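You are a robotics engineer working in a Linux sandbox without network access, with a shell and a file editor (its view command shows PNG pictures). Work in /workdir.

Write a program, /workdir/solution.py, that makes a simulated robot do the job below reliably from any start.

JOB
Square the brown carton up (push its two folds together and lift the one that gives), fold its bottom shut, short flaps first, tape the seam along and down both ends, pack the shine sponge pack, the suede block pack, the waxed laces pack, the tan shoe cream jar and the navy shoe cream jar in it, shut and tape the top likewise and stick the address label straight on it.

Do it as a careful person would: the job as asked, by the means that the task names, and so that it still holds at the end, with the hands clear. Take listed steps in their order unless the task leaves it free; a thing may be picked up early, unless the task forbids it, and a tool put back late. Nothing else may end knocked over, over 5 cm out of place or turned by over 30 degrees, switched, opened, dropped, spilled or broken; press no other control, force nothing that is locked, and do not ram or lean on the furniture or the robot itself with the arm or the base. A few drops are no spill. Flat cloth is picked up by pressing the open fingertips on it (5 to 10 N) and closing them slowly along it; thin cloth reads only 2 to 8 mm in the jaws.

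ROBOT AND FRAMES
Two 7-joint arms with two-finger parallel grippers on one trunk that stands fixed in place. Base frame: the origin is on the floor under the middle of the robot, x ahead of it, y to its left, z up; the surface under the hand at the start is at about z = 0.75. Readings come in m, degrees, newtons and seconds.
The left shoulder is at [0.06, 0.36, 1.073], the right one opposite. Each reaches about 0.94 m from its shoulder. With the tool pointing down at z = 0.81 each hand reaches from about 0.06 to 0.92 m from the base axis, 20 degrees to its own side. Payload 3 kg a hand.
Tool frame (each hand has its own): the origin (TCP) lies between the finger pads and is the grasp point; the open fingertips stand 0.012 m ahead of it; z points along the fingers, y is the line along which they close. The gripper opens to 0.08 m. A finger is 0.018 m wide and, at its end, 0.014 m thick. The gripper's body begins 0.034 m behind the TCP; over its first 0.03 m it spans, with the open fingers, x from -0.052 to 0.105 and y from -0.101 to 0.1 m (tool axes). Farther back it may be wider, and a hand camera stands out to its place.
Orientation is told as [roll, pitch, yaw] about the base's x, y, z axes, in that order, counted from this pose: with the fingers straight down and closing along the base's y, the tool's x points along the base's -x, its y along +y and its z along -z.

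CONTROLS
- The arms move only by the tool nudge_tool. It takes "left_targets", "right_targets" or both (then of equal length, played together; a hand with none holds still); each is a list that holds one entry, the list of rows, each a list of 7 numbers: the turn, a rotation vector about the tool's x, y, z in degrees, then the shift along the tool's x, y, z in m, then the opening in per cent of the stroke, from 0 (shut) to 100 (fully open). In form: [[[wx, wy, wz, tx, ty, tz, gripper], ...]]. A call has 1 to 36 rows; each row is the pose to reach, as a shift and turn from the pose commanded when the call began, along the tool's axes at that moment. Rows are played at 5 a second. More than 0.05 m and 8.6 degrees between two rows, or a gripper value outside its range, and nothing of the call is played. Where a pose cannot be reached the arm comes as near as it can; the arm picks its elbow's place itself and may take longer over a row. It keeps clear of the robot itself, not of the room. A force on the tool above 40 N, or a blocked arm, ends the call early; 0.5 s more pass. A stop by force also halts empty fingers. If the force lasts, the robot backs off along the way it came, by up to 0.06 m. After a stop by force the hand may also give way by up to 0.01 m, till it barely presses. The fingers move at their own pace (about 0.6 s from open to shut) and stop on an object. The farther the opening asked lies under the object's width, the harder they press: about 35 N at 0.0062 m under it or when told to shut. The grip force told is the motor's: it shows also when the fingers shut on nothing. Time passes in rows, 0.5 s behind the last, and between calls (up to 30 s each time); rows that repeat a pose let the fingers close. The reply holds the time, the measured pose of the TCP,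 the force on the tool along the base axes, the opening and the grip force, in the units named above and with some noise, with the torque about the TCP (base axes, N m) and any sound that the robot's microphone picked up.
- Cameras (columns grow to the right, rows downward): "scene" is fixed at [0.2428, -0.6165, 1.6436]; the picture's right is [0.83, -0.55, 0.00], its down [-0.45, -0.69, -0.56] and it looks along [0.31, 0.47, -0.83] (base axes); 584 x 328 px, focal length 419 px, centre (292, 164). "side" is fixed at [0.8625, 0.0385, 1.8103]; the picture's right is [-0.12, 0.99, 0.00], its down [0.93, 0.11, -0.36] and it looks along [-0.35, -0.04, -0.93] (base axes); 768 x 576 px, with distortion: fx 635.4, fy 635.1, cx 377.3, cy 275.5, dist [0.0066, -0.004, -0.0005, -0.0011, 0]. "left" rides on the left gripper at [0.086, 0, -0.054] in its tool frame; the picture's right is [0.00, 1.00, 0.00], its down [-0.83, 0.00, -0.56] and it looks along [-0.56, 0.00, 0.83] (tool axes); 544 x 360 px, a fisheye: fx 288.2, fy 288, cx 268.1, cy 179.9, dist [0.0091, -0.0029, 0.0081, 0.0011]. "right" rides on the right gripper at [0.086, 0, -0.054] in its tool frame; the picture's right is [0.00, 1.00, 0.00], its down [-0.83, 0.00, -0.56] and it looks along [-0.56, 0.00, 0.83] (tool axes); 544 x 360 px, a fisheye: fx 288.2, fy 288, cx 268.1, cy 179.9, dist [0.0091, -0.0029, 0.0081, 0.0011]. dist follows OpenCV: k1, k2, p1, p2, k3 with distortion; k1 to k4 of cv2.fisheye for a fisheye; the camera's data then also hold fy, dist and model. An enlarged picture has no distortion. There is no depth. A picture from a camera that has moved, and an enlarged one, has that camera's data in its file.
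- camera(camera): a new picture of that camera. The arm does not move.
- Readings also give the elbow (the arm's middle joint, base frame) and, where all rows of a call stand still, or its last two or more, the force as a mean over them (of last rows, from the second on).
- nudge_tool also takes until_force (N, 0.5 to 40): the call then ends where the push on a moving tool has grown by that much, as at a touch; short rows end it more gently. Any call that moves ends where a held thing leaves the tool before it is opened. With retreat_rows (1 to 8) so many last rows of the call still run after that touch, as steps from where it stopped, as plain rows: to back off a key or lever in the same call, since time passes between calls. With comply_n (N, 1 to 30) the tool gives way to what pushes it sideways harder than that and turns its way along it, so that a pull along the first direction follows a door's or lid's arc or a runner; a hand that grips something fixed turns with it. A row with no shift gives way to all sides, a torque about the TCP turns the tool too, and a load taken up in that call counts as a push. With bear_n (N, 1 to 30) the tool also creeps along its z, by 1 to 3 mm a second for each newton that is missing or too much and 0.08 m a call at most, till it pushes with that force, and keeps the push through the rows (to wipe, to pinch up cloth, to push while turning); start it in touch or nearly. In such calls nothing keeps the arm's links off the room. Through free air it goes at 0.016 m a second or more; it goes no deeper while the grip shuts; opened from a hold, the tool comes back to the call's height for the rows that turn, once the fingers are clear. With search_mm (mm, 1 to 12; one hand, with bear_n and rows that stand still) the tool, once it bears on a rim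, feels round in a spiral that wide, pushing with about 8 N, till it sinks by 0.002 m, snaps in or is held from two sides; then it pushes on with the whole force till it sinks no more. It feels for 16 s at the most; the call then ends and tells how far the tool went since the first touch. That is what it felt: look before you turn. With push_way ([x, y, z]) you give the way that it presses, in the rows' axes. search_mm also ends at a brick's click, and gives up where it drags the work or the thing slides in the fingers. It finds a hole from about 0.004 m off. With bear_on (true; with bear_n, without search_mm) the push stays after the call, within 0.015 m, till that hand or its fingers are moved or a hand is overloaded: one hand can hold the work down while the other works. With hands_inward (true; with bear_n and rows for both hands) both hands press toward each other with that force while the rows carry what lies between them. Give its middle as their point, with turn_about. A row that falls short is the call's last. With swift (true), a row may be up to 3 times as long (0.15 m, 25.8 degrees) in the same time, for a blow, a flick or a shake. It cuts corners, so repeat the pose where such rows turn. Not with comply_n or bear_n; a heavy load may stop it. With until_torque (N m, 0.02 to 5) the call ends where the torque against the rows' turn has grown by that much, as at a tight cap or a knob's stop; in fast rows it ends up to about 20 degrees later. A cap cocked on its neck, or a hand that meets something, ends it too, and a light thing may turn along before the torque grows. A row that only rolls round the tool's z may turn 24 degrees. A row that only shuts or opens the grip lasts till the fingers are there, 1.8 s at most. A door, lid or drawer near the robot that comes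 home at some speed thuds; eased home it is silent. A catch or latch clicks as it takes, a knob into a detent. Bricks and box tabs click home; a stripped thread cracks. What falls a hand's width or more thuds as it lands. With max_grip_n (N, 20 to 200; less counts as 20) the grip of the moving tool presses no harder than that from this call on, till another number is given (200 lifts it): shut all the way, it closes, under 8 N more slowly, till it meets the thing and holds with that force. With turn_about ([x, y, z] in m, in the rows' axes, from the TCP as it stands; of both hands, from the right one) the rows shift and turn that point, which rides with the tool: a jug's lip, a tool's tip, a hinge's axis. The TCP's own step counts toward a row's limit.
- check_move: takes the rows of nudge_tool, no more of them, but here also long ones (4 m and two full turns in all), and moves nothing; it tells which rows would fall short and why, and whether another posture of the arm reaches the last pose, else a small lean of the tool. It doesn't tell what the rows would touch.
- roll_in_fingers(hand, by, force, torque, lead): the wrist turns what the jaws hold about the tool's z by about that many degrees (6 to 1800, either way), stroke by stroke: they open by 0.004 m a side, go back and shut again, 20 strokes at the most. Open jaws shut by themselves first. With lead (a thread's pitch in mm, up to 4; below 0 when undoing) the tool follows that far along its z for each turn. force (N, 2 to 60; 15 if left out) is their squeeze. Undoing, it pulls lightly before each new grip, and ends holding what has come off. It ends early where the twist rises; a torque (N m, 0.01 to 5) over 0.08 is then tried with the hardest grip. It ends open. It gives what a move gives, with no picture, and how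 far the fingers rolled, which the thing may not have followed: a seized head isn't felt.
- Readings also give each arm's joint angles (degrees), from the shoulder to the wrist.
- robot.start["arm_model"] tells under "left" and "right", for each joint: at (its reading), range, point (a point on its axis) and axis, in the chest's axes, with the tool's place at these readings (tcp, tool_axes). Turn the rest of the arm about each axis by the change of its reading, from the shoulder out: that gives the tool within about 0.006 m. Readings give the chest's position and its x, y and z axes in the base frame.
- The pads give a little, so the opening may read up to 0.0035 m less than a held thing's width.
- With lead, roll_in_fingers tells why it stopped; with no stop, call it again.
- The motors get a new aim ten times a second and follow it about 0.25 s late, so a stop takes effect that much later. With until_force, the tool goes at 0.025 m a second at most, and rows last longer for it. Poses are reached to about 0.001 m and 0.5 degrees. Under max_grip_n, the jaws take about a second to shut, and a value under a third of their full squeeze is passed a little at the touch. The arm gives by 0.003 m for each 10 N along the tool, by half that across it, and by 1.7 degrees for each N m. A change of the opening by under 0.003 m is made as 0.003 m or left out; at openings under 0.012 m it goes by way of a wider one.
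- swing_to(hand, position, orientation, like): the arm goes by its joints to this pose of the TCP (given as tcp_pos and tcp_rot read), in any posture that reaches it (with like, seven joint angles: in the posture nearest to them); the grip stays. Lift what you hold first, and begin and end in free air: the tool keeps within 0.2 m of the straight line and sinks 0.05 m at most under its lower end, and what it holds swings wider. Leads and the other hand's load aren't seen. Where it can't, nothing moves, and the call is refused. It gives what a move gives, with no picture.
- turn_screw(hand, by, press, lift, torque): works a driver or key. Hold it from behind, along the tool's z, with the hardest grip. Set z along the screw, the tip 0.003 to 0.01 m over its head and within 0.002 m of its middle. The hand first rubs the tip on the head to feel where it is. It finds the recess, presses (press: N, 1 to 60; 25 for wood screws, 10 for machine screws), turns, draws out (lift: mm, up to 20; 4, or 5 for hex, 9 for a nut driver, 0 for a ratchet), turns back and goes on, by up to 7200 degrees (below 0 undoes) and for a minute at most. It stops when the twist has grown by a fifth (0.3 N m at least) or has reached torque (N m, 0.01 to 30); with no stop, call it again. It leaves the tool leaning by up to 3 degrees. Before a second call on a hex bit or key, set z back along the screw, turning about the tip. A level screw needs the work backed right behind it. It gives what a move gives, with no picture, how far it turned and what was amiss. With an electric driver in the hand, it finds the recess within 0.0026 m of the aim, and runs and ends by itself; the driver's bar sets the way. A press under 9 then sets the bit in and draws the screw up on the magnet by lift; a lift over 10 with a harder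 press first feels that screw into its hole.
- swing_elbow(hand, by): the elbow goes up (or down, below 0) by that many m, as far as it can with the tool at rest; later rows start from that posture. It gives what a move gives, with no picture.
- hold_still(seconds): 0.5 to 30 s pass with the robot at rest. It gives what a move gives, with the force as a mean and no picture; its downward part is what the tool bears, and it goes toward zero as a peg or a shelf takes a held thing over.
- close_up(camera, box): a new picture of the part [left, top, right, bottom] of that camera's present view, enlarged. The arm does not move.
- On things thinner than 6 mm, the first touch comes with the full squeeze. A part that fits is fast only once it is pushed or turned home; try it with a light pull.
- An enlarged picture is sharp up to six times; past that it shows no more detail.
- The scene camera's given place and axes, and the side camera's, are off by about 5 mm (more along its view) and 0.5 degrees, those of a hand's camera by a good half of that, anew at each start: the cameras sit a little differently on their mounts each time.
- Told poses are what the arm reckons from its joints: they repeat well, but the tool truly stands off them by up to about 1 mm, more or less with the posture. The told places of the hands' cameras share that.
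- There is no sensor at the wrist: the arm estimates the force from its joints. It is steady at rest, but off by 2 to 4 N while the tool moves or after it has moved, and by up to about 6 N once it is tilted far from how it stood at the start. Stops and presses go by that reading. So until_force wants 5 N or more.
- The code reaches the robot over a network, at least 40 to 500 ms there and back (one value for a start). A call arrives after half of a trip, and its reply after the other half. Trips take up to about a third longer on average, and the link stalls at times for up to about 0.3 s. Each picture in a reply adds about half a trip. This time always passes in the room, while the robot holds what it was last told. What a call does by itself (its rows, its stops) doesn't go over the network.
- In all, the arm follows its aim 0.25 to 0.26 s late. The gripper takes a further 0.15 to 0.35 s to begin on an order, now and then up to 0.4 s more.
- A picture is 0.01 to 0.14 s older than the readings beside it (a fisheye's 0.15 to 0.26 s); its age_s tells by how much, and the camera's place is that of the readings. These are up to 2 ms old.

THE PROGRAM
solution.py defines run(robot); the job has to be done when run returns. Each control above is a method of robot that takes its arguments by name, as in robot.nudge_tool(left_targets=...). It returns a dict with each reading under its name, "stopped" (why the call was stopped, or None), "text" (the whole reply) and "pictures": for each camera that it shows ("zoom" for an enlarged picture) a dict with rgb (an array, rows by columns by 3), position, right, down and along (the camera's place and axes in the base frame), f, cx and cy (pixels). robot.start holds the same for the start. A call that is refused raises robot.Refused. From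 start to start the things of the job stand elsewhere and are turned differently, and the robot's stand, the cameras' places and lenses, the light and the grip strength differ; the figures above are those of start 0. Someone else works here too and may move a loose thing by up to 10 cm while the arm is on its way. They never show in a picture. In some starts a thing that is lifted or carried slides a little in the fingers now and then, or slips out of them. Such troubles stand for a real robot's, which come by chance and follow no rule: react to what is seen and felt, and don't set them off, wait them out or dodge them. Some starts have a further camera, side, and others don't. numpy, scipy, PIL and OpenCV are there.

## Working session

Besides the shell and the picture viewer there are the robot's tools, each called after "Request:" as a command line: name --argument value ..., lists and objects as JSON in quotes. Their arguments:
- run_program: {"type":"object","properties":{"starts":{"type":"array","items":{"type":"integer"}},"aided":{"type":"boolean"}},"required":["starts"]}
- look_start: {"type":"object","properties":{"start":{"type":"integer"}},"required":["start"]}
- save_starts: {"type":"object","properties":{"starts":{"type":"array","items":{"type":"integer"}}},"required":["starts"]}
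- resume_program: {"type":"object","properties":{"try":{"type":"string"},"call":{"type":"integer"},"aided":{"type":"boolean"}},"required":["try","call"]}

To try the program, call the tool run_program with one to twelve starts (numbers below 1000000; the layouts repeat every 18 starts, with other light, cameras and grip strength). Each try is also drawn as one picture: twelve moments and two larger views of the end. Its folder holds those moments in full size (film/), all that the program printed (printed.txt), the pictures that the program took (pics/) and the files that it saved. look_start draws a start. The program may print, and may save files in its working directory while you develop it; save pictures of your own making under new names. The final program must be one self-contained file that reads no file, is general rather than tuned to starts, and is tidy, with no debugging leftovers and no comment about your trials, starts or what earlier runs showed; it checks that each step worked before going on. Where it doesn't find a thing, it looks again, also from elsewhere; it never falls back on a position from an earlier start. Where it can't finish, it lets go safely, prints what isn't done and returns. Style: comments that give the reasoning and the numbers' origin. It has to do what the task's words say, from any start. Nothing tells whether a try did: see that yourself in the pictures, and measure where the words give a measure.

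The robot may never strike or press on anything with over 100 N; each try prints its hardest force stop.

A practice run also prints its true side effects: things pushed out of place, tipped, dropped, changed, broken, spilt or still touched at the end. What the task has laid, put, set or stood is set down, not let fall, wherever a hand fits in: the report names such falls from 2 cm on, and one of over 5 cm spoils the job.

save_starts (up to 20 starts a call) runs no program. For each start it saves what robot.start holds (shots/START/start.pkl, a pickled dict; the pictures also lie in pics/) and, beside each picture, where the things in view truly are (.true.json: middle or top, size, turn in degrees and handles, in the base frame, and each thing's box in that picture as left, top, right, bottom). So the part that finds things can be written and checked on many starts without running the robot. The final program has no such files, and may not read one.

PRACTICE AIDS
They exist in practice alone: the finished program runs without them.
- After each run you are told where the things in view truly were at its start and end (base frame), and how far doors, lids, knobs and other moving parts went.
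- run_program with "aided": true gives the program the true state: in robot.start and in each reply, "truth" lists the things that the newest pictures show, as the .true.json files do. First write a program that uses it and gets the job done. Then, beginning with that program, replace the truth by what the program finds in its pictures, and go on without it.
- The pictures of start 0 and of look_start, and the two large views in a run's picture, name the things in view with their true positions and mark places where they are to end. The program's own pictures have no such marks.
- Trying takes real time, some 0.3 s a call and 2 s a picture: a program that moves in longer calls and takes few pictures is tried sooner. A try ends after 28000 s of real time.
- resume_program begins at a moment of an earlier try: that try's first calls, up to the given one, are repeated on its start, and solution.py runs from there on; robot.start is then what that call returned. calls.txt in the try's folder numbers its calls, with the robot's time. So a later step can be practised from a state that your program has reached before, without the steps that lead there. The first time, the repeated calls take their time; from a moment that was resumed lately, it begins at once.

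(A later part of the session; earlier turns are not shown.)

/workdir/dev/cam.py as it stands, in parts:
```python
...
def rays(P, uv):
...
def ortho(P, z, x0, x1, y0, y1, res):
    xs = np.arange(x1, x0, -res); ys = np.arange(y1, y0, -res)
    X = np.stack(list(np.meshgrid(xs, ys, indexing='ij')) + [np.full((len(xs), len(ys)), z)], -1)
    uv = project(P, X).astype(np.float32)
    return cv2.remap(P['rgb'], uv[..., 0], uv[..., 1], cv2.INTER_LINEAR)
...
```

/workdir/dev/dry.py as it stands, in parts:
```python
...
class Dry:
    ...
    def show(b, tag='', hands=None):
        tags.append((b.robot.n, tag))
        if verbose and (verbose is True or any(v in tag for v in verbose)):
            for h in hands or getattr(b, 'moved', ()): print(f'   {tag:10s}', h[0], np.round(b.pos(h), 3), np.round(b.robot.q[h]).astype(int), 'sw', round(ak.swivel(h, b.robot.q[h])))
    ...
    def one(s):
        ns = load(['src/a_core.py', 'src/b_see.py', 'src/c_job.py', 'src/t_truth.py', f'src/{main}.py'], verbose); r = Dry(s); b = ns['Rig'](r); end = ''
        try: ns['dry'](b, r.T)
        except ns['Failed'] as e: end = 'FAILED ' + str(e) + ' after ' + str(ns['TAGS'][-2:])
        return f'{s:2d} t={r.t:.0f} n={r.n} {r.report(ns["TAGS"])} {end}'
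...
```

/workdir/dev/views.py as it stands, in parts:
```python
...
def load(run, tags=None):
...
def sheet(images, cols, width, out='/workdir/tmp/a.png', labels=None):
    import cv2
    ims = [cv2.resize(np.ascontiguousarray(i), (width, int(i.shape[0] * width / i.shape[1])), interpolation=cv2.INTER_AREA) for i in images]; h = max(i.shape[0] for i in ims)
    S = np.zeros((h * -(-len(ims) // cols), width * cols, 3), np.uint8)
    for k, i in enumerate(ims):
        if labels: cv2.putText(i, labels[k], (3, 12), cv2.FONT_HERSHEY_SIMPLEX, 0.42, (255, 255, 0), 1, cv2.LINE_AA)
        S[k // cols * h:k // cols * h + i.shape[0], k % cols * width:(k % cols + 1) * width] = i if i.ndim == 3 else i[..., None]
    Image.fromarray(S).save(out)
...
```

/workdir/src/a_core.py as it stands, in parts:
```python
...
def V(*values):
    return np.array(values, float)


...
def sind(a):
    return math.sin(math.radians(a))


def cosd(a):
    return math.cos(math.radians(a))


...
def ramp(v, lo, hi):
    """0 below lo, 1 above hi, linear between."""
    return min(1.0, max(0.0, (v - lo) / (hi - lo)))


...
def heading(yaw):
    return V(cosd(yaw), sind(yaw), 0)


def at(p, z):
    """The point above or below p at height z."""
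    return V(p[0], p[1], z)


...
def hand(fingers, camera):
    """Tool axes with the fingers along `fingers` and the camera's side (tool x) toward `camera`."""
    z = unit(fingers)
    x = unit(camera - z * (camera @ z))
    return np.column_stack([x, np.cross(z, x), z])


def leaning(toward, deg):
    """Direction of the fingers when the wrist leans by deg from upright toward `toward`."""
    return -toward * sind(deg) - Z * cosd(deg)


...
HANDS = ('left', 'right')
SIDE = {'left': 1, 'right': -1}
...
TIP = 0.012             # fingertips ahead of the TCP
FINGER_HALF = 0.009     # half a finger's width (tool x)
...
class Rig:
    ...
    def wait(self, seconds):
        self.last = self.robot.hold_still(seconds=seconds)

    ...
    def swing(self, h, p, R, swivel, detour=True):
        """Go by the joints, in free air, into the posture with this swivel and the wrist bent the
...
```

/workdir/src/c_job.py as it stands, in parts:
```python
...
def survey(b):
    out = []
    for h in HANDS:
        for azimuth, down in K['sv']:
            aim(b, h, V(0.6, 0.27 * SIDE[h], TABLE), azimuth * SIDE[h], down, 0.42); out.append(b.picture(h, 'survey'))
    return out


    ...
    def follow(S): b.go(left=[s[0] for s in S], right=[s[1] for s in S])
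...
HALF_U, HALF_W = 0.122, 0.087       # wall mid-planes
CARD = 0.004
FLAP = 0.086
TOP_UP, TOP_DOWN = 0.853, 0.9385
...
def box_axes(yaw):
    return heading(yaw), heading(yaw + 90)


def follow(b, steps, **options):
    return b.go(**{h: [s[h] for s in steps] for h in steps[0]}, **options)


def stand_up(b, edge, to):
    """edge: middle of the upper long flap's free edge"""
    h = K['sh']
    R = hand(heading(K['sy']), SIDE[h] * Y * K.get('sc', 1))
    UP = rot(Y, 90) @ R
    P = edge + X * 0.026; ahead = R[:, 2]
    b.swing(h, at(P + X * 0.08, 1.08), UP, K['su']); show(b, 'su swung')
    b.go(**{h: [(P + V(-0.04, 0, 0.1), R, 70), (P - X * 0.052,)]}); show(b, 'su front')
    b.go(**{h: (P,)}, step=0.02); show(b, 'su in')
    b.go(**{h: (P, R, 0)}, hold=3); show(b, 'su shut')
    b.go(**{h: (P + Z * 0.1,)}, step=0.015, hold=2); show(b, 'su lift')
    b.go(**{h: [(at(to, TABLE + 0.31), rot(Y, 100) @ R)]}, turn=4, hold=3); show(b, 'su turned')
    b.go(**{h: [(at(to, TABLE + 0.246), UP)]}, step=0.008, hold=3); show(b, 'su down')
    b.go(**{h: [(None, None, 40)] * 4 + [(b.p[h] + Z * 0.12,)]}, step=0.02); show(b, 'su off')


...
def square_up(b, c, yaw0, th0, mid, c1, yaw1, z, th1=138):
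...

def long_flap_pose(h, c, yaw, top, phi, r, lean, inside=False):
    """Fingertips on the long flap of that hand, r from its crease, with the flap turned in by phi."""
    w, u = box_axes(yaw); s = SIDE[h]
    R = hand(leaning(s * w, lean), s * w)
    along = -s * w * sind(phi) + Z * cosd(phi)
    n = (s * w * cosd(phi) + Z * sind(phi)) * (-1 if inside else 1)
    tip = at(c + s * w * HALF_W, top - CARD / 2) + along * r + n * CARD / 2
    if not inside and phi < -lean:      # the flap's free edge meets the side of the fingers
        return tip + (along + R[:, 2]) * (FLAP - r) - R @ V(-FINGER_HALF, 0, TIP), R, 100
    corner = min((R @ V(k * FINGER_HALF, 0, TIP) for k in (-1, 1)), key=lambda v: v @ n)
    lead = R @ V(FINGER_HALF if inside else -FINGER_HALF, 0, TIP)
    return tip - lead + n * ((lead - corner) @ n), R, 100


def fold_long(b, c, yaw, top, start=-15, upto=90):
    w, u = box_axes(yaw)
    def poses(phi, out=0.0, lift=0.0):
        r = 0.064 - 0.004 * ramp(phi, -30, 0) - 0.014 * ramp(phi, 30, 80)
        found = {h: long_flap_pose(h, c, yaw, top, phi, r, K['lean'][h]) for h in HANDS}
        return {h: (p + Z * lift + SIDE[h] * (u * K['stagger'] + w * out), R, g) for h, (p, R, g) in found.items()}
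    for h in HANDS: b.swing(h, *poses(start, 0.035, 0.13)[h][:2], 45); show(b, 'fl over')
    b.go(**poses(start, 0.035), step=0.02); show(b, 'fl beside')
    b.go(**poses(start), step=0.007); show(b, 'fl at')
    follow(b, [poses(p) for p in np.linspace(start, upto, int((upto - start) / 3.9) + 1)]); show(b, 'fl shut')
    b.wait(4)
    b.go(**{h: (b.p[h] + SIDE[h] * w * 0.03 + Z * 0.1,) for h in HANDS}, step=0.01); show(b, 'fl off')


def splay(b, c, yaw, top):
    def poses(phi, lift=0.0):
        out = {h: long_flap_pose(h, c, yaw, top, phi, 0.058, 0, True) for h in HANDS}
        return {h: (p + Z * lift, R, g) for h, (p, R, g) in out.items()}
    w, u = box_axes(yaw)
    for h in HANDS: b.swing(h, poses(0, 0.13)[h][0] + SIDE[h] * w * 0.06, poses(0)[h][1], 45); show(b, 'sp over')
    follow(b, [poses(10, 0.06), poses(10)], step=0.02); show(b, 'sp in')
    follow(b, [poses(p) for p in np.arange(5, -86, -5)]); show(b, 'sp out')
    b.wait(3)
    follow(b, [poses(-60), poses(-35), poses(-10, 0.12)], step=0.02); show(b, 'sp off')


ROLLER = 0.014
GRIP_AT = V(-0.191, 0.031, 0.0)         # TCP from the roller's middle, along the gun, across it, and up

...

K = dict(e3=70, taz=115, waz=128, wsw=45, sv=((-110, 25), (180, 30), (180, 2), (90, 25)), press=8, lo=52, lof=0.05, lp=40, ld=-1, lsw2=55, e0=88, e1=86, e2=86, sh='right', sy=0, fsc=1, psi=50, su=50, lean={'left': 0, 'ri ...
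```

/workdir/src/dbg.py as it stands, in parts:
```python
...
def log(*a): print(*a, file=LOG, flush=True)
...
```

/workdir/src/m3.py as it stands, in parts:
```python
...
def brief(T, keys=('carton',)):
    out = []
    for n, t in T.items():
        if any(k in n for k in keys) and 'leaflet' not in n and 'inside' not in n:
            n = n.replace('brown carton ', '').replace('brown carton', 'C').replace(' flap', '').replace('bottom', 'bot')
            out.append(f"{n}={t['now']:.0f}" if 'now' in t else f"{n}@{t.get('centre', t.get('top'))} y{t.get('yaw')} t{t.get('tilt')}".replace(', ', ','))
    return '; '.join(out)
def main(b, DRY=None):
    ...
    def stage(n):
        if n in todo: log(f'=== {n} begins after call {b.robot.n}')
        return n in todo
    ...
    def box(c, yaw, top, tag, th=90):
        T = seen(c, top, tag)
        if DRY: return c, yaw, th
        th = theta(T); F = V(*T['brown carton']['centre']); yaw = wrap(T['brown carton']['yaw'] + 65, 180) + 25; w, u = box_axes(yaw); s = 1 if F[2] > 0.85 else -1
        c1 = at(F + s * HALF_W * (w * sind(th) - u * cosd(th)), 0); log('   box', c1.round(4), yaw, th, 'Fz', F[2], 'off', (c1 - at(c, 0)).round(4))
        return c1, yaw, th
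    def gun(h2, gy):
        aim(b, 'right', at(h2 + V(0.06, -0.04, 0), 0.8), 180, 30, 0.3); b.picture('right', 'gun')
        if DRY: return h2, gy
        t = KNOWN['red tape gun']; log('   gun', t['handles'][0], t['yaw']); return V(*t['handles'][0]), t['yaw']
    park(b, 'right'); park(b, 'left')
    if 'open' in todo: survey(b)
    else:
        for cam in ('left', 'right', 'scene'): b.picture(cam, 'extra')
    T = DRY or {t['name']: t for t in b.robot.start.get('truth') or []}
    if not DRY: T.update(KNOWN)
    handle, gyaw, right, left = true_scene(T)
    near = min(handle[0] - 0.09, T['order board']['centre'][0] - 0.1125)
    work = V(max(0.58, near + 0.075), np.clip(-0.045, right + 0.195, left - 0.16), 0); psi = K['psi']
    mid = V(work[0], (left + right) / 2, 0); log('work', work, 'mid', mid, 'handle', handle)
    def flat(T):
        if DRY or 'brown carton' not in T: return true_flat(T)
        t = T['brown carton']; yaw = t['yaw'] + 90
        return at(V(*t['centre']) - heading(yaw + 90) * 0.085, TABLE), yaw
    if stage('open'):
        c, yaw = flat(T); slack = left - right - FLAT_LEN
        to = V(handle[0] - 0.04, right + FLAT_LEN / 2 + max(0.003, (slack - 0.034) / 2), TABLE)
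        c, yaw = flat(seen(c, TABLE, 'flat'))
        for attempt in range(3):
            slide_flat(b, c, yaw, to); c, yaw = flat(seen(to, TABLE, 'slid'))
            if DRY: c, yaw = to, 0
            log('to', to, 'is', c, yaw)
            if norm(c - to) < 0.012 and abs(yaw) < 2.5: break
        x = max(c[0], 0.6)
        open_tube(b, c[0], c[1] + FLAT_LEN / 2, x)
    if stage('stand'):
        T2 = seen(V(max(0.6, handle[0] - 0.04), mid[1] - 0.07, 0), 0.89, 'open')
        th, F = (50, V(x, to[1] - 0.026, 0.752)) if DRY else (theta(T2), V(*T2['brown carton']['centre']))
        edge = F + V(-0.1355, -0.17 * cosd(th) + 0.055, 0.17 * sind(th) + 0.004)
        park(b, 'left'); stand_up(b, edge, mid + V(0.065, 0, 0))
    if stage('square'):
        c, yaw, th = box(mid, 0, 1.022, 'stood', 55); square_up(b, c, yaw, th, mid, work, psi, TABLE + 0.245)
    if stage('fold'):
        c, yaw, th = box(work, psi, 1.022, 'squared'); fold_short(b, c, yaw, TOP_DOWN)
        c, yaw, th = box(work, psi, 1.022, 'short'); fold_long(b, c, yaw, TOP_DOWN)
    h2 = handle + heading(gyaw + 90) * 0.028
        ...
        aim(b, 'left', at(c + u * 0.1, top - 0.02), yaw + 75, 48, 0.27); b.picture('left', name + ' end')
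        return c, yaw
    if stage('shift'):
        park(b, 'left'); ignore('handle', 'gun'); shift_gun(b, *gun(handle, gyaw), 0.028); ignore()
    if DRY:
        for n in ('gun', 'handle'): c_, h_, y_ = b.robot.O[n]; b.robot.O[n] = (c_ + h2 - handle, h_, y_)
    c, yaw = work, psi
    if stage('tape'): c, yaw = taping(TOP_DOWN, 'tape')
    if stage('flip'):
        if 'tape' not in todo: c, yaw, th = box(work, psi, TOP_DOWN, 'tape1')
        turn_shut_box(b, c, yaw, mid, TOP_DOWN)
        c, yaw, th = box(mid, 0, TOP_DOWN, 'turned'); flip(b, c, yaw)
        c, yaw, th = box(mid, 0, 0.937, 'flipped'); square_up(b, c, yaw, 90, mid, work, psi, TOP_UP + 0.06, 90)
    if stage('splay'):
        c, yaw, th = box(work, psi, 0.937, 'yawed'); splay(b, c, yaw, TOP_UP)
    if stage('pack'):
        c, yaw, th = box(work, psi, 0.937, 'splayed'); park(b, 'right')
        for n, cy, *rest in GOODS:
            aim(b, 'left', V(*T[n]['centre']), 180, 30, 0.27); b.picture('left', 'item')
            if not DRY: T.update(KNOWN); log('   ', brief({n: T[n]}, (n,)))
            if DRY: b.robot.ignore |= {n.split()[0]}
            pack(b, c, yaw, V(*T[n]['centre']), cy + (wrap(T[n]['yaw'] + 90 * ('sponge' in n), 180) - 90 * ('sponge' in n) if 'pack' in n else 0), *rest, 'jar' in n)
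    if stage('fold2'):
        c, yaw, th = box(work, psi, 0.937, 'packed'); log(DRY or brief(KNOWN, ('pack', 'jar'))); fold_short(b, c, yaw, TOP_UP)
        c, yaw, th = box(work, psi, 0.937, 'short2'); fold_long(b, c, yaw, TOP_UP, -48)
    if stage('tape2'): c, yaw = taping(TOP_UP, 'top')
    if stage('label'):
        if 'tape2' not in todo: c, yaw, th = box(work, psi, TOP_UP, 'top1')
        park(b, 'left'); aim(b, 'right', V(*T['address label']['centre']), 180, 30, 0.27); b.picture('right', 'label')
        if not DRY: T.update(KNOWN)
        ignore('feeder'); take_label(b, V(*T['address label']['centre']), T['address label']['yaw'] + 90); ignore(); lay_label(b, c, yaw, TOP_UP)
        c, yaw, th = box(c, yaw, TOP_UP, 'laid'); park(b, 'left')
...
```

View /workdir/tmp/a.png

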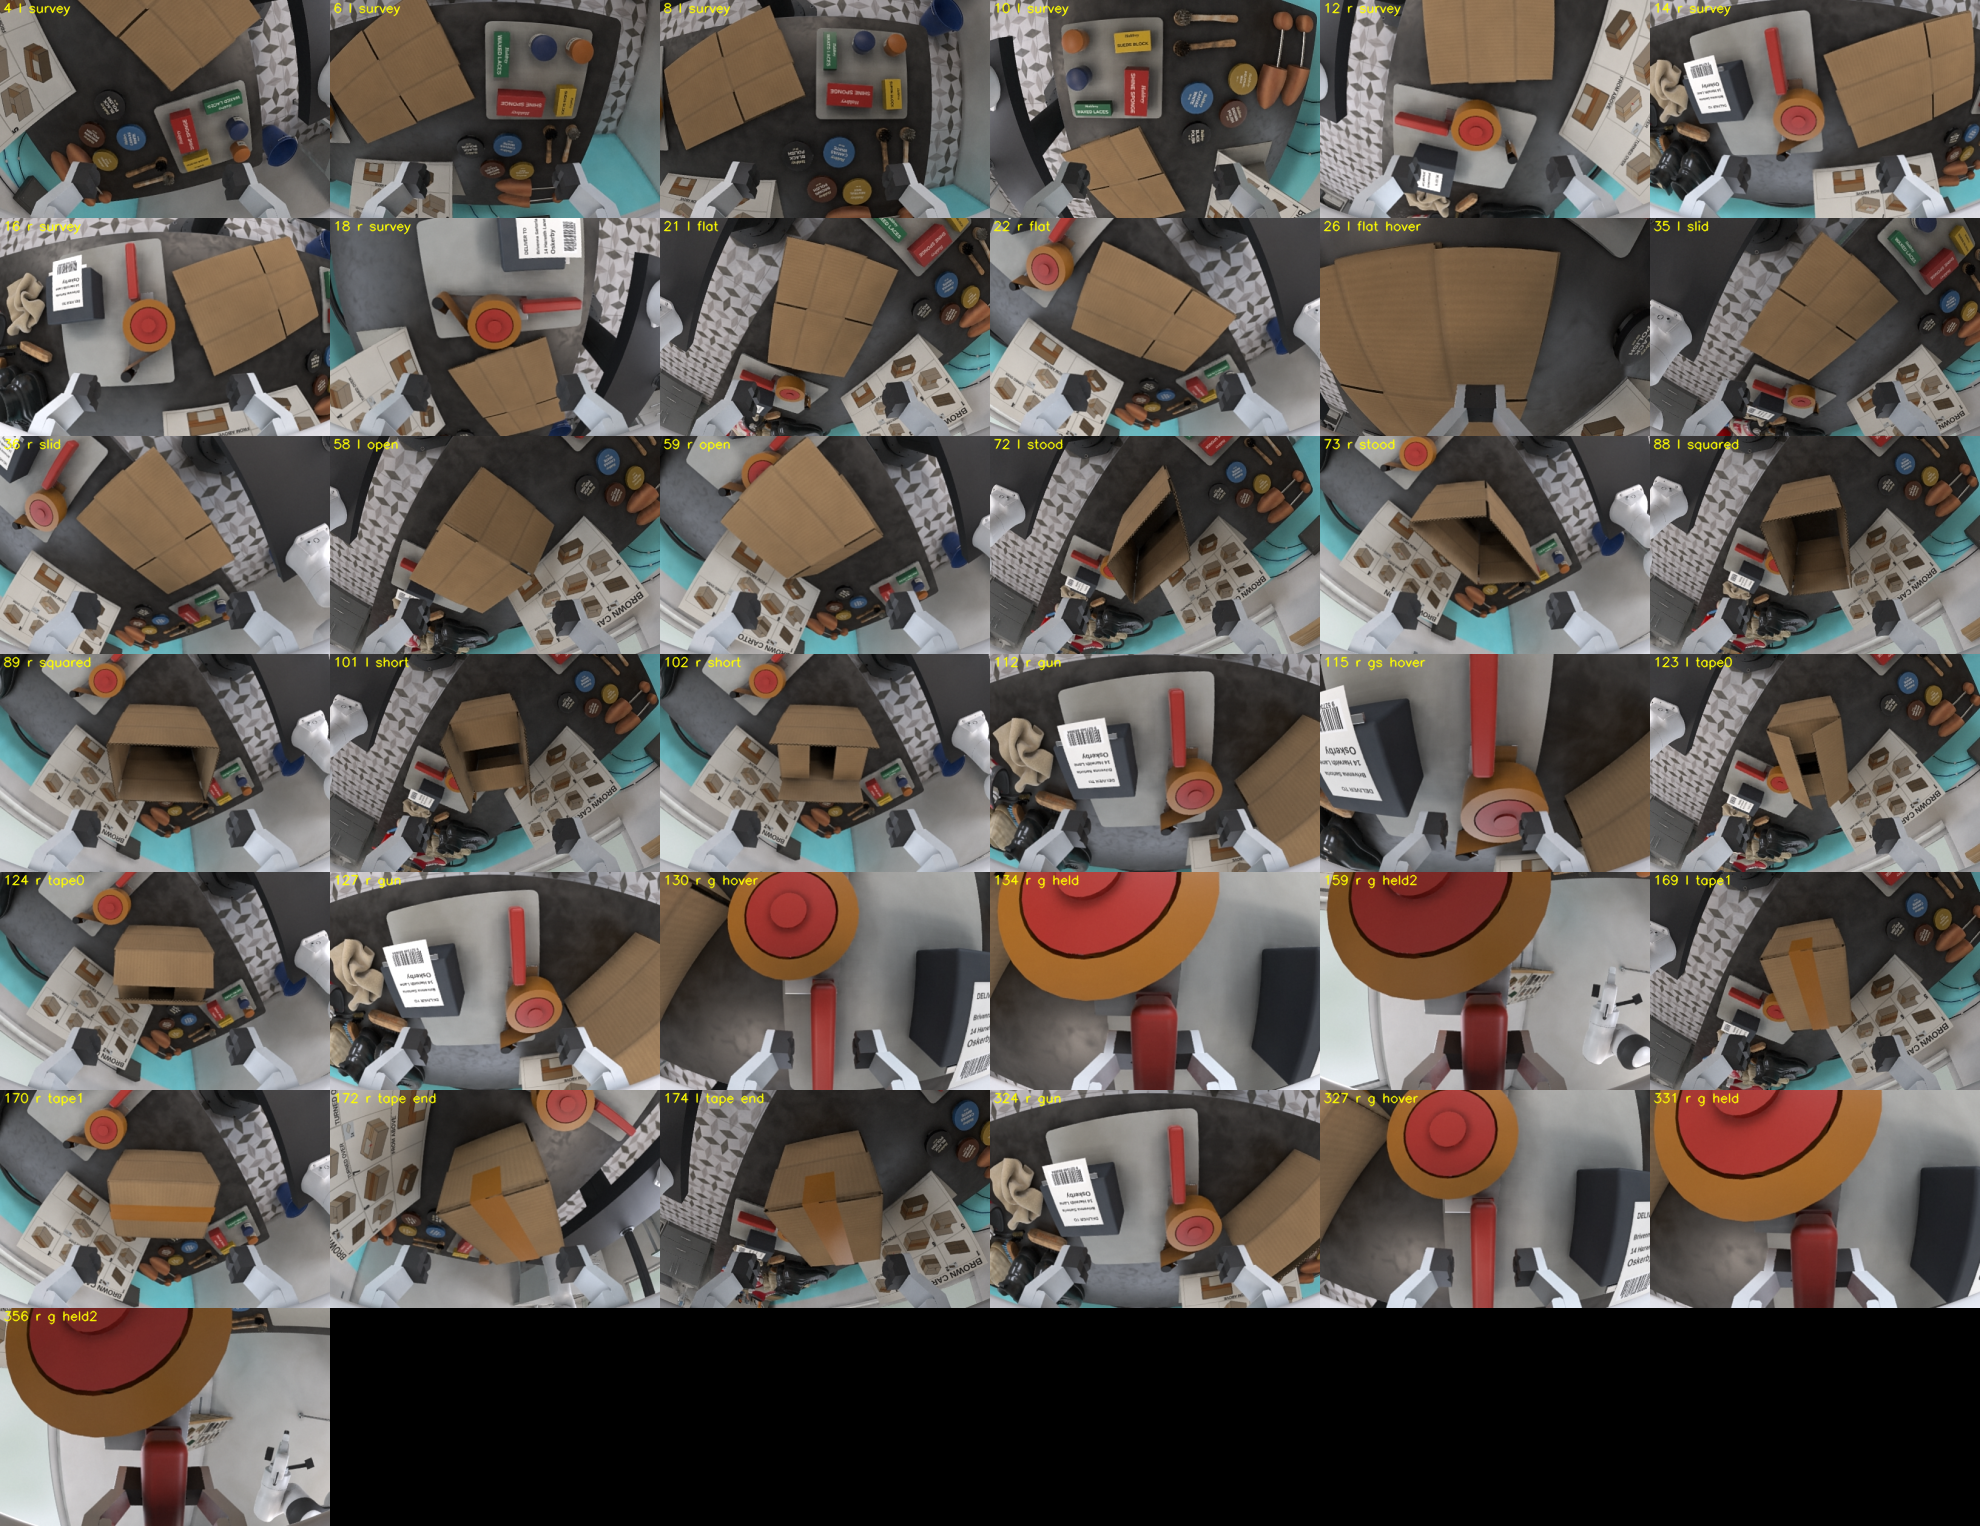

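```bash
cd /workdir; python3 - <<'E'
s=open('src/m3.py').read()
s=s.replace("x = max(c[0], 0.6)\n","x = max(c[0], 0.6 + K['kx'] * ramp(-mid[1], 0, 0.12))\n")
s=s.replace("th, F = (50, V(x, to[1] - 0.026, 0.752))","th, F = (44, V(x, to[1] - 0.035, 0.752))")
s=s.replace("c, yaw, th = box(mid, 0, 0.937, 'flipped'); square_up(b, c, yaw, 90, mid, work, psi, TOP_UP + 0.06, 90)\n","\n")
s=s.replace("box(work, psi, 0.937, 'yawed'); splay","box(mid, 0, 0.937, 'flipped'); splay").replace("box(work, psi, 0.937, 'splayed')","box(mid, 0, 0.937, 'splayed')")
s=s.replace("""c, yaw, th = box(work, psi, 0.937, 'packed'); log(DRY or brief(KNOWN, ('pack', 'jar'))); fold_short""","""c, yaw, th = box(mid, 0, 0.937, 'packed'); log(DRY or brief(KNOWN, ('pack', 'jar'))); square_up(b, c, yaw, 90, mid, work, psi, TOP_UP + 0.06, 90)
        c, yaw, th = box(work, psi, 0.937, 'yawed'); log(DRY or brief(KNOWN, ('pack', 'jar'))); fold_short""")
s=s.replace("if 'open' in todo: survey(b)\n","if DRY and os.environ.get('S'): pass\n    elif 'open' in todo: survey(b)\n")
open('src/m3.py','w').write(s)
s=open('src/c_job.py').read()
s=s.replace("R = hand(heading(K['sy']),","R = hand(heading(K['sy'] * ramp(-edge[1], 0.1, 0.22)),").replace("K = dict(","K = dict(kx=0.07, ")
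open('src/c_job.py','w').write(s)
E
W=330 python3 dev/sweep.py m3 'open stand' 1,16,7,13,14,12,17,4,8 "dict(kx=[0.04,0.08],sy=[0,-15],su=[30,50,75])" 12;  S='splay pack' python3 dev/dry.py m3 4,5,16,1,11,14 | sed -E 's/aim : [rl] swing sinks -0.[01][0-9]+; //g' | cut -c1-500
```

```text
0 {'kx': 0.04, 'sy': -15, 'su': 30} | 
0 {'kx': 0.04, 'sy': -15, 'su': 50} | 
0 {'kx': 0.08, 'sy': -15, 'su': 30} | 
0 {'kx': 0.08, 'sy': -15, 'su': 50} | 
8 {'kx': 0.04, 'sy': -15, 'su': 75} | su front:r limit j5 0.5 [1,16]; su in:r limit j5 0.5 [1,16]; su shut:r limit j5 0.5 [1,16]; su lift:r limit j5 1.97 [1,16]
16 {'kx': 0.04, 'sy': 0, 'su': 50} | su front:r limit j5 0.5 [1,16,7]; su in:r limit j5 0.5 [1,16,7]; su shut:r limit j5 0.5 [1,16,7]; su lift:r limit j5 1.18 [1,16,7]; su front:r fast -30.7 [7]
28 {'kx': 0.08, 'sy': 0, 'su': 50} | su front:r limit j5 0.5 x7; su in:r limit j5 0.5 x7; su shut:r limit j5 0.5 x7; su lift:r limit j5 1.07 x7
28 {'kx': 0.08, 'sy': -15, 'su': 75} | su front:r limit j5 0.5 x5; su in:r limit j5 0.5 x8; su shut:r limit j5 0.5 x8; su lift:r limit j5 1.87 x7
36 {'kx': 0.04, 'sy': 0, 'su': 75} | su front:r limit j5 0.5 x8; su in:r limit j5 0.5 x8; su shut:r limit j5 0.5 x8; su lift:r limit j5 1.18 x8; su front:r fast -31.3 [16]
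40 {'kx': 0.08, 'sy': 0, 'su': 75} | su front:r limit j5 0.5 x8; su front:r fast -32.1 [1,16]; su in:r limit j5 0.5 x8; su shut:r limit j5 0.5 x8; su lift:r limit j5 1.07 x8
45 {'kx': 0.04, 'sy': 0, 'su': 30} | FAIL a move did not after su lift -1 [16]; BLOCKED:r limit j6 0.5 [16]; BLOCKED:r fast -35.2 [16]; BLOCKED:r limit j5 0.5 [16]; BLOCKED:r limit j3 0.5 [16]; BLOCKED:r SHORT -0.236 [16]
53 {'kx': 0.08, 'sy': 0, 'su': 30} | su front:r fast -32 [1,16]; FAIL a move did not after su lift -1 [16]; BLOCKED:r limit j6 0.72 [16]; BLOCKED:r fast -33 [16]; BLOCKED:r limit j5 0.5 [16]; BLOCKED:r limit j3 0.5 [16]; BLOCKED:r SHORT -0.236 [16]
 4 t=174 n=87 sp in: arms -0.001; sp out: arms 0.008; sp out: l hits leaflet -0.010; sp off: l hits leaflet -0.000; p shut: l limit j7 0.500; p above: l limit j7 2 
 5 t=173 n=87 sp in: arms -0.003; sp out: arms 0.006; sp out: l hits leaflet 0.001; sp off: l hits leaflet 0.005; p shut: l limit j7 0.500; p above: l limit j7 2 
16 t=12 n=6 aim : l swing sinks -0.148 FAILED a pose is out of reach after [(3, 'aim '), (4, 'aim ')]
 1 t=12 n=6 aim : l swing sinks -0.132 FAILED a pose is out of reach after [(3, 'aim '), (4, 'aim ')]
11 t=174 n=87 sp in: arms -0.007; sp out: arms 0.002; sp off: arms 0.019; aim : arms 0.001; p shut: l limit j7 0.500; p above: l limit j7 0.916 
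14 t=12 n=6 aim : l swing sinks -0.153 FAILED a pose is out of reach after [(3, 'aim '), (4, 'aim ')]
```

```bash
cd /workdir; python3 - <<'E'
s=open('src/c_job.py').read()
old=s[s.index("def long_flap_pose"):s.index("def fold_long")]
s=s.replace(old,'''def long_flap_pose(s, c, yaw, top, phi, r, lean, inside=False):
    """Fingertips on the long flap of side s, r from its crease, with the flap turned in by phi."""
    w, u = box_axes(yaw)
    R = hand(leaning(s * w, lean), s * w)
    along = -s * w * sind(phi) + Z * cosd(phi)
    n = (s * w * cosd(phi) + Z * sind(phi)) * (-1 if inside else 1)
    tip = at(c + s * w * HALF_W, top - CARD / 2) + along * r + n * CARD / 2
    lead = R @ V(FINGER_HALF if inside else -FINGER_HALF, 0, TIP)
    if (phi < -lean) != inside:      # the flap's free edge meets the side of the fingers
        return tip + (along + R[:, 2]) * (FLAP - r) - lead, R, 100
    corner = min((R @ V(k * FINGER_HALF, 0, TIP) for k in (-1, 1)), key=lambda v: v @ n)
    return tip - lead + n * ((lead - corner) @ n), R, 100


''')
s=s.replace("long_flap_pose(h, c, yaw, top, phi, r, K['lean'][h])","long_flap_pose(SIDE[h], c, yaw, top, phi, r, K['lean'][h])")
old=s[s.index("def splay"):s.index("ROLLER = ")]
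s=s.replace(old,'''def splay(b, c, yaw, top):
    def poses(phi, lift=0.0):
        out = {'left': long_flap_pose(-1, c, yaw, top, phi, 0.058, K['spn'], True),
               'right': long_flap_pose(1, c, yaw, top, max(phi, K['spfar']), 0.058, K['spf'], True)}
        return {h: (p + Z * lift, R, g) for h, (p, R, g) in out.items()}
    w, u = box_axes(yaw)
    for h in HANDS: b.swing(h, poses(0, 0.13)[h][0] - SIDE[h] * w * 0.04, poses(0)[h][1], K['spsw']); show(b, 'sp over')
    follow(b, [poses(10, 0.06), poses(10)], step=0.02); show(b, 'sp in')
    follow(b, [poses(p) for p in np.arange(5, -86, -5)]); show(b, 'sp out')
    b.wait(3)
    follow(b, [poses(-60), poses(-35), poses(-10, 0.12)], step=0.02); show(b, 'sp off')


''')
s=s.replace("K = dict(kx=0.07,","K = dict(spn=30, spf=-10, spfar=-60, spsw=45, py=0.21, kx=0.055,").replace("sy=0,","sy=-15,").replace("su=50,","su=40,")
open('src/c_job.py','w').write(s)
s=open('src/m3.py').read()
s=s.replace("log('work', work,","fill = V(work[0], min(left - K['py'], mid[1] + 0.02), 0); log('work', work,")
a,c=s.split("    if stage('flip'):")
c=c.replace("mid","fill")
open('src/m3.py','w').write(a+"    if stage('flip'):"+c)
E
W=420 python3 dev/sweep.py m3 'splay' 1,16,14,11,5,4 "dict(spn=[20,35],spf=[0,-12],spfar=[-60],spsw=[30,60])" 8;  S='flip splay pack fold2' python3 dev/dry.py m3 4,5,16,1,11,14 | sed -E 's/aim : [rl] swing sinks -0.[01][0-9]+; //g' | cut -c1-600
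```

```text
0 {'spn': 35, 'spf': -12, 'spsw': 60} | 
2 {'spn': 35, 'spf': 0, 'spsw': 60} | sp over:arms 0.0145 [16,14]
6 {'spn': 20, 'spf': 0, 'spsw': 60} | sp over:arms 0.00821 x6
9 {'spn': 35, 'spf': 0, 'spsw': 30} | sp over:arms 0.0173 [1]; sp out:l limit j7 0.5 [1,11,5,4]; sp off:l limit j7 1.83 [1,11,5,4]
12 {'spn': 20, 'spf': -12, 'spsw': 60} | sp over:arms 0.00821 x6; sp in:arms 0.0121 x6
15 {'spn': 20, 'spf': 0, 'spsw': 30} | sp over:arms 0.00821 x6; sp in:arms -0.00571 [1,16,14]; sp out:arms 0.0039 [16,14]; sp off:arms 0.00952 [16]
15 {'spn': 35, 'spf': -12, 'spsw': 30} | sp over:arms 0.0136 x6; sp out:l limit j7 0.5 [1,11,5,4]; sp off:l limit j7 1.83 [1,11,5,4]; sp in:arms 0.015 [16]
19 {'spn': 20, 'spf': -12, 'spsw': 30} | sp over:arms 0.0032 x6; sp in:arms -0.00432 x6; sp out:arms 0.00466 [16,14]; sp off:arms 0.00242 [16,14]
 4 t=322 n=149 f beside: r hits gun 0.003; f clamp: r hits gun 0.003; aim : arms 0.012; p shut: l limit j7 0.500; p above: l limit j7 2; sq yawed: l limit j7 0.819; sq off: l limit j7 0.819; fs beside: r hits leaflet -0.001; fs level: r hits leaflet -0.002 
 5 t=322 n=149 f beside: r hits gun 0.003; f clamp: r hits gun 0.003; f down: r hits gun -0.000; f off: r hits gun 0.001; aim : arms 0.014; p shut: l limit j7 0.500; p above: l limit j7 2; fs beside: r hits leaflet 0.003; fs level: r hits leaflet 0.006 
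16 t=322 n=149 aim : arms 0.012 
 1 t=322 n=149 sp over: arms 0.018; aim : arms 0.009; sq yawed: l limit j7 1; sq off: l limit j7 1 
11 t=322 n=149 aim : arms 0.016; p shut: l limit j7 0.500; p above: l limit j7 0.916 
14 t=322 n=149 aim : arms 0.013 
```

```bash
cd /workdir; sed -i "s/spn=30, spf=-10, spfar=-60, spsw=45/spn=35, spf=-12, spfar=-60, spsw=60/" src/c_job.py; python3 - <<'E'
s=open('/workdir/src/c_job.py').read()
s=s.replace("follow(b, [poses(-60), poses(-35), poses(-10, 0.12)], step=0.02); show(b, 'sp off')","follow(b, [poses(-60), poses(-35), poses(-25, 0.06), poses(-60, 0.17)], step=0.02); show(b, 'sp off')")
open('/workdir/src/c_job.py','w').write(s)
E
cat > tmp/c1.py <<'E'
import sys, itertools, time; sys.path.insert(0,'/workdir/dev')
import numpy as np, cv2, views, cam
from scipy import optimize
from scipy.spatial.transform import Rotation
def cam_rays(P, uv):
    Q = dict(P, right=np.array([1.,0,0]), down=np.array([0,1.,0]), along=np.array([0,0,1.])); return cam.rays(Q, uv)
def calibrate(Ps):
    sift = cv2.SIFT_create(contrastThreshold=0.015); F = []
    for P in Ps:
        g = cv2.cvtColor(P['rgb'], cv2.COLOR_RGB2GRAY); g = cv2.normalize(g, None, 0, 255, cv2.NORM_MINMAX); m = np.full(g.shape, 255, np.uint8); m[255:] = 0
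        k, d = sift.detectAndCompute(g, m); F.append((cam_rays(P, np.array([p.pt for p in k]) - 0.25), d))
    A = [np.column_stack([P['right'], P['down'], P['along']]) for P in Ps]; A = [Rotation.from_matrix(a).as_matrix() for a in A]
    pairs = []
    for i, j in itertools.combinations(range(len(Ps)), 2):
        M = [m for m, n in cv2.BFMatcher().knnMatch(F[i][1], F[j][1], k=2) if m.distance < 0.8 * n.distance]
        pairs.append((i, j, F[i][0][[m.queryIdx for m in M]], F[j][0][[m.trainIdx for m in M]]))
    def gaps(x):
        T = Rotation.from_rotvec(x[:3]).as_matrix(); out = []; Zs = []
        for i, j, a, b in pairs:
            a, b = a @ (A[i] @ T).T, b @ (A[j] @ T).T; pi, pj = Ps[i]['position'] + A[i] @ x[3:], Ps[j]['position'] + A[j] @ x[3:]; d = pj - pi
            n = np.cross(a, b); nn = (n * n).sum(1); s = (np.cross(d, b) * n).sum(1) / nn
            out.append(n @ d / np.sqrt(nn)); Zs.append(pi[2] + s * a[:, 2])
        return np.concatenate(out), np.concatenate(Zs)
    g, z = gaps(np.zeros(6)); keep = (np.abs(g) < 0.012) & (z > 0.7) & (z < 0.95)
    r = optimize.least_squares(lambda x: np.r_[gaps(x)[0][keep] / 0.0007, x[:3] / 0.005, x[3:] / 0.003], np.zeros(6), loss='cauchy', x_scale=0.003)
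    g2, z2 = gaps(r.x); cov = np.linalg.inv(r.jac.T @ r.jac)
    print('  n', [len(p[2]) for p in pairs], keep.sum(), 'med gap', np.median(np.abs(g[keep])).round(5), np.median(np.abs(g2[keep])).round(5), 'rot', np.degrees(r.x[:3]).round(2), 't', (r.x[3:] * 1000).round(1), 'sd', np.degrees(np.sqrt(np.diag(cov))[:3]).round(2), (np.sqrt(np.diag(cov))[3:] * 1000).round(1))
    return r.x
if __name__ == '__main__':
  for s in (22, 34, 19, 29):
    V = views.load(f'/workdir/runs/057_start{s}', ['survey', 'flat'])
    for h in ('left', 'right'):
        t = time.time(); calibrate([v for v in V if v['camera'] == h and v['tag'] == 'survey']); calibrate([v for v in V if v['camera'] == h])
E
python3 tmp/c1.py
```

```text
  n [96, 137, 125, 133, 90, 113] 187 med gap 0.0024 4e-05 rot [ 0.03 -0.02 -0.  ] t [  1.4  -1.9 414.1] sd [0.29 0.29 0.29] [0.1 0.1 9.3]
  n [96, 137, 125, 118, 133, 90, 130, 113, 90, 105] 367 med gap 0.00189 0.00047 rot [ 0.08 -0.07 -0.2 ] t [ 1.2 -4.4  1.9] sd [0.07 0.05 0.02] [0.4 0.5 0.4]
  n [57, 113, 95, 79, 54, 84] 114 med gap 0.00164 0.0007 rot [0.   0.14 0.01] t [0.2 0.4 1.8] sd [0.17 0.11 0.11] [0.8 1.1 5.2]
  n [57, 113, 95, 102, 79, 54, 59, 84, 72, 63] 200 med gap 0.002 0.00055 rot [-0.01  0.17 -0.02] t [0.1 0.3 5.4] sd [0.08 0.05 0.04] [0.4 0.5 0.6]
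  n [130, 206, 175, 214, 97, 175] 82 med gap 0.00221 0.00127 rot [-0.38 -0.03 -0.04] t [ 1.3 -0.1  1.2] sd [0.24 0.13 0.25] [0.9 1.8 3.8]
  n [130, 206, 175, 211, 214, 97, 204, 175, 162, 77] 250 med gap 0.00132 0.00055 rot [-0.37 -0.09 -0.15] t [ 2.2 -0.2 -4.1] sd [0.09 0.03 0.04] [0.3 0.7 0.5]
  n [185, 300, 261, 260, 225, 278] 70 med gap 0.0037 0.00144 rot [-0.23 -0.74  1.46] t [ 9.  -0.3  1.1] sd [0.22 0.09 0.17] [0.8 1.6 3.6]
  n [185, 300, 261, 183, 260, 225, 295, 278, 295, 170] 140 med gap 0.0039 0.0016 rot [-0.19 -0.05 -0.14] t [ 4.6 -1.  -7.2] sd [0.11 0.07 0.13] [0.6 1.  1.3]
  n [107, 157, 144, 210, 128, 121] 176 med gap 0.00133 0.0003 rot [-0.06 -0.06 -0.01] t [  0.5   0.5 400.4] sd [0.3  0.29 0.29] [ 0.1  0.1 10.1]
  n [107, 157, 144, 176, 210, 128, 155, 121, 137, 90] 318 med gap 0.00294 0.00073 rot [ 0.53  0.06 -0.03] t [-0.   3.3 -7.8] sd [0.09 0.03 0.03] [0.3 0.6 0.4]
  n [124, 210, 164, 126, 106, 137] 104 med gap 0.00162 0.00108 rot [-0.29  0.   -0.09] t [0.2 2.1 1.8] sd [0.25 0.07 0.1 ] [0.7 1.8 5. ]
  n [124, 210, 164, 92, 126, 106, 132, 137, 129, 139] 214 med gap 0.0013 0.00091 rot [-0.04 -0.04 -0.19] t [ 1.3  3.1 -4.8] sd [0.14 0.06 0.07] [0.6 1.  1.2]
  n [140, 227, 169, 206, 149, 209] 99 med gap 0.00241 0.00111 rot [0.05 0.13 0.28] t [-0.5  3.3  1.5] sd [0.23 0.15 0.32] [1.1 1.7 4.2]
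  n [140, 227, 169, 141, 206, 149, 225, 209, 244, 167] 252 med gap 0.00174 0.00055 rot [0.06 0.17 0.28] t [-0.8  3.5 -1.5] sd [0.12 0.05 0.04] [0.4 0.9 0.4]
  n [103, 182, 178, 125, 111, 181] 100 med gap 0.00374 0.00072 rot [-0.08  0.05 -0.03] t [2.7 1.  1.3] sd [0.18 0.1  0.22] [0.7 1.3 4. ]
  n [103, 182, 178, 112, 125, 111, 156, 181, 135, 98] 223 med gap 0.00235 0.0006 rot [-0.28  0.1  -0.11] t [ 2.2 -0.2  0.9] sd [0.07 0.02 0.03] [0.3 0.5 0.6]
```

```bash
cd /workdir; cat > tmp/c2.py <<'E'
import sys; sys.path.insert(0,'/workdir/tmp')
from c1 import *
V = [v for v in views.load('/workdir/runs/057_start34', ['survey', 'flat']) if v['camera'] == 'right']
ims=[]
for P in V: print(P['position'], P['along'], P['age_s'], P['pos'], P['rot']); ims.append(cam.ortho(P, 0.76, 0.4, 1.0, -0.65, 0.1, 0.0015))
sift = cv2.SIFT_create(contrastThreshold=0.015); g = cv2.cvtColor(V[0]['rgb'], cv2.COLOR_RGB2GRAY); g1 = cv2.cvtColor(V[1]['rgb'], cv2.COLOR_RGB2GRAY)
k, d = sift.detectAndCompute(g, None); k1, d1 = sift.detectAndCompute(g1, None)
M = [m for m, n in cv2.BFMatcher().knnMatch(d, d1, k=2) if m.distance < 0.8 * n.distance]
im = cv2.drawMatches(V[0]['rgb'], k, V[1]['rgb'], k1, M, None, flags=2)
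views.sheet(ims + [im[:, :544], im[:, 544:]], 4, 420)
E
python3 tmp/c2.py
```

```text
[ 0.5386 -0.1037  1.1291] [ 0.1485 -0.402  -0.9036] 0.194 None None
[ 0.3896 -0.2699  1.1128] [ 0.5028 -0.0019 -0.8644] 0.201 None None
[ 0.585  -0.27    1.1687] [ 0.04   -0.001  -0.9992] 0.197 None None
[ 0.5993 -0.4479  1.1299] [ 8.000e-04  4.245e-01 -9.054e-01] 0.199 None None
[ 0.5062 -0.3498  1.1507] [ 0.3641  0.4648 -0.807 ] 0.201 None None
```

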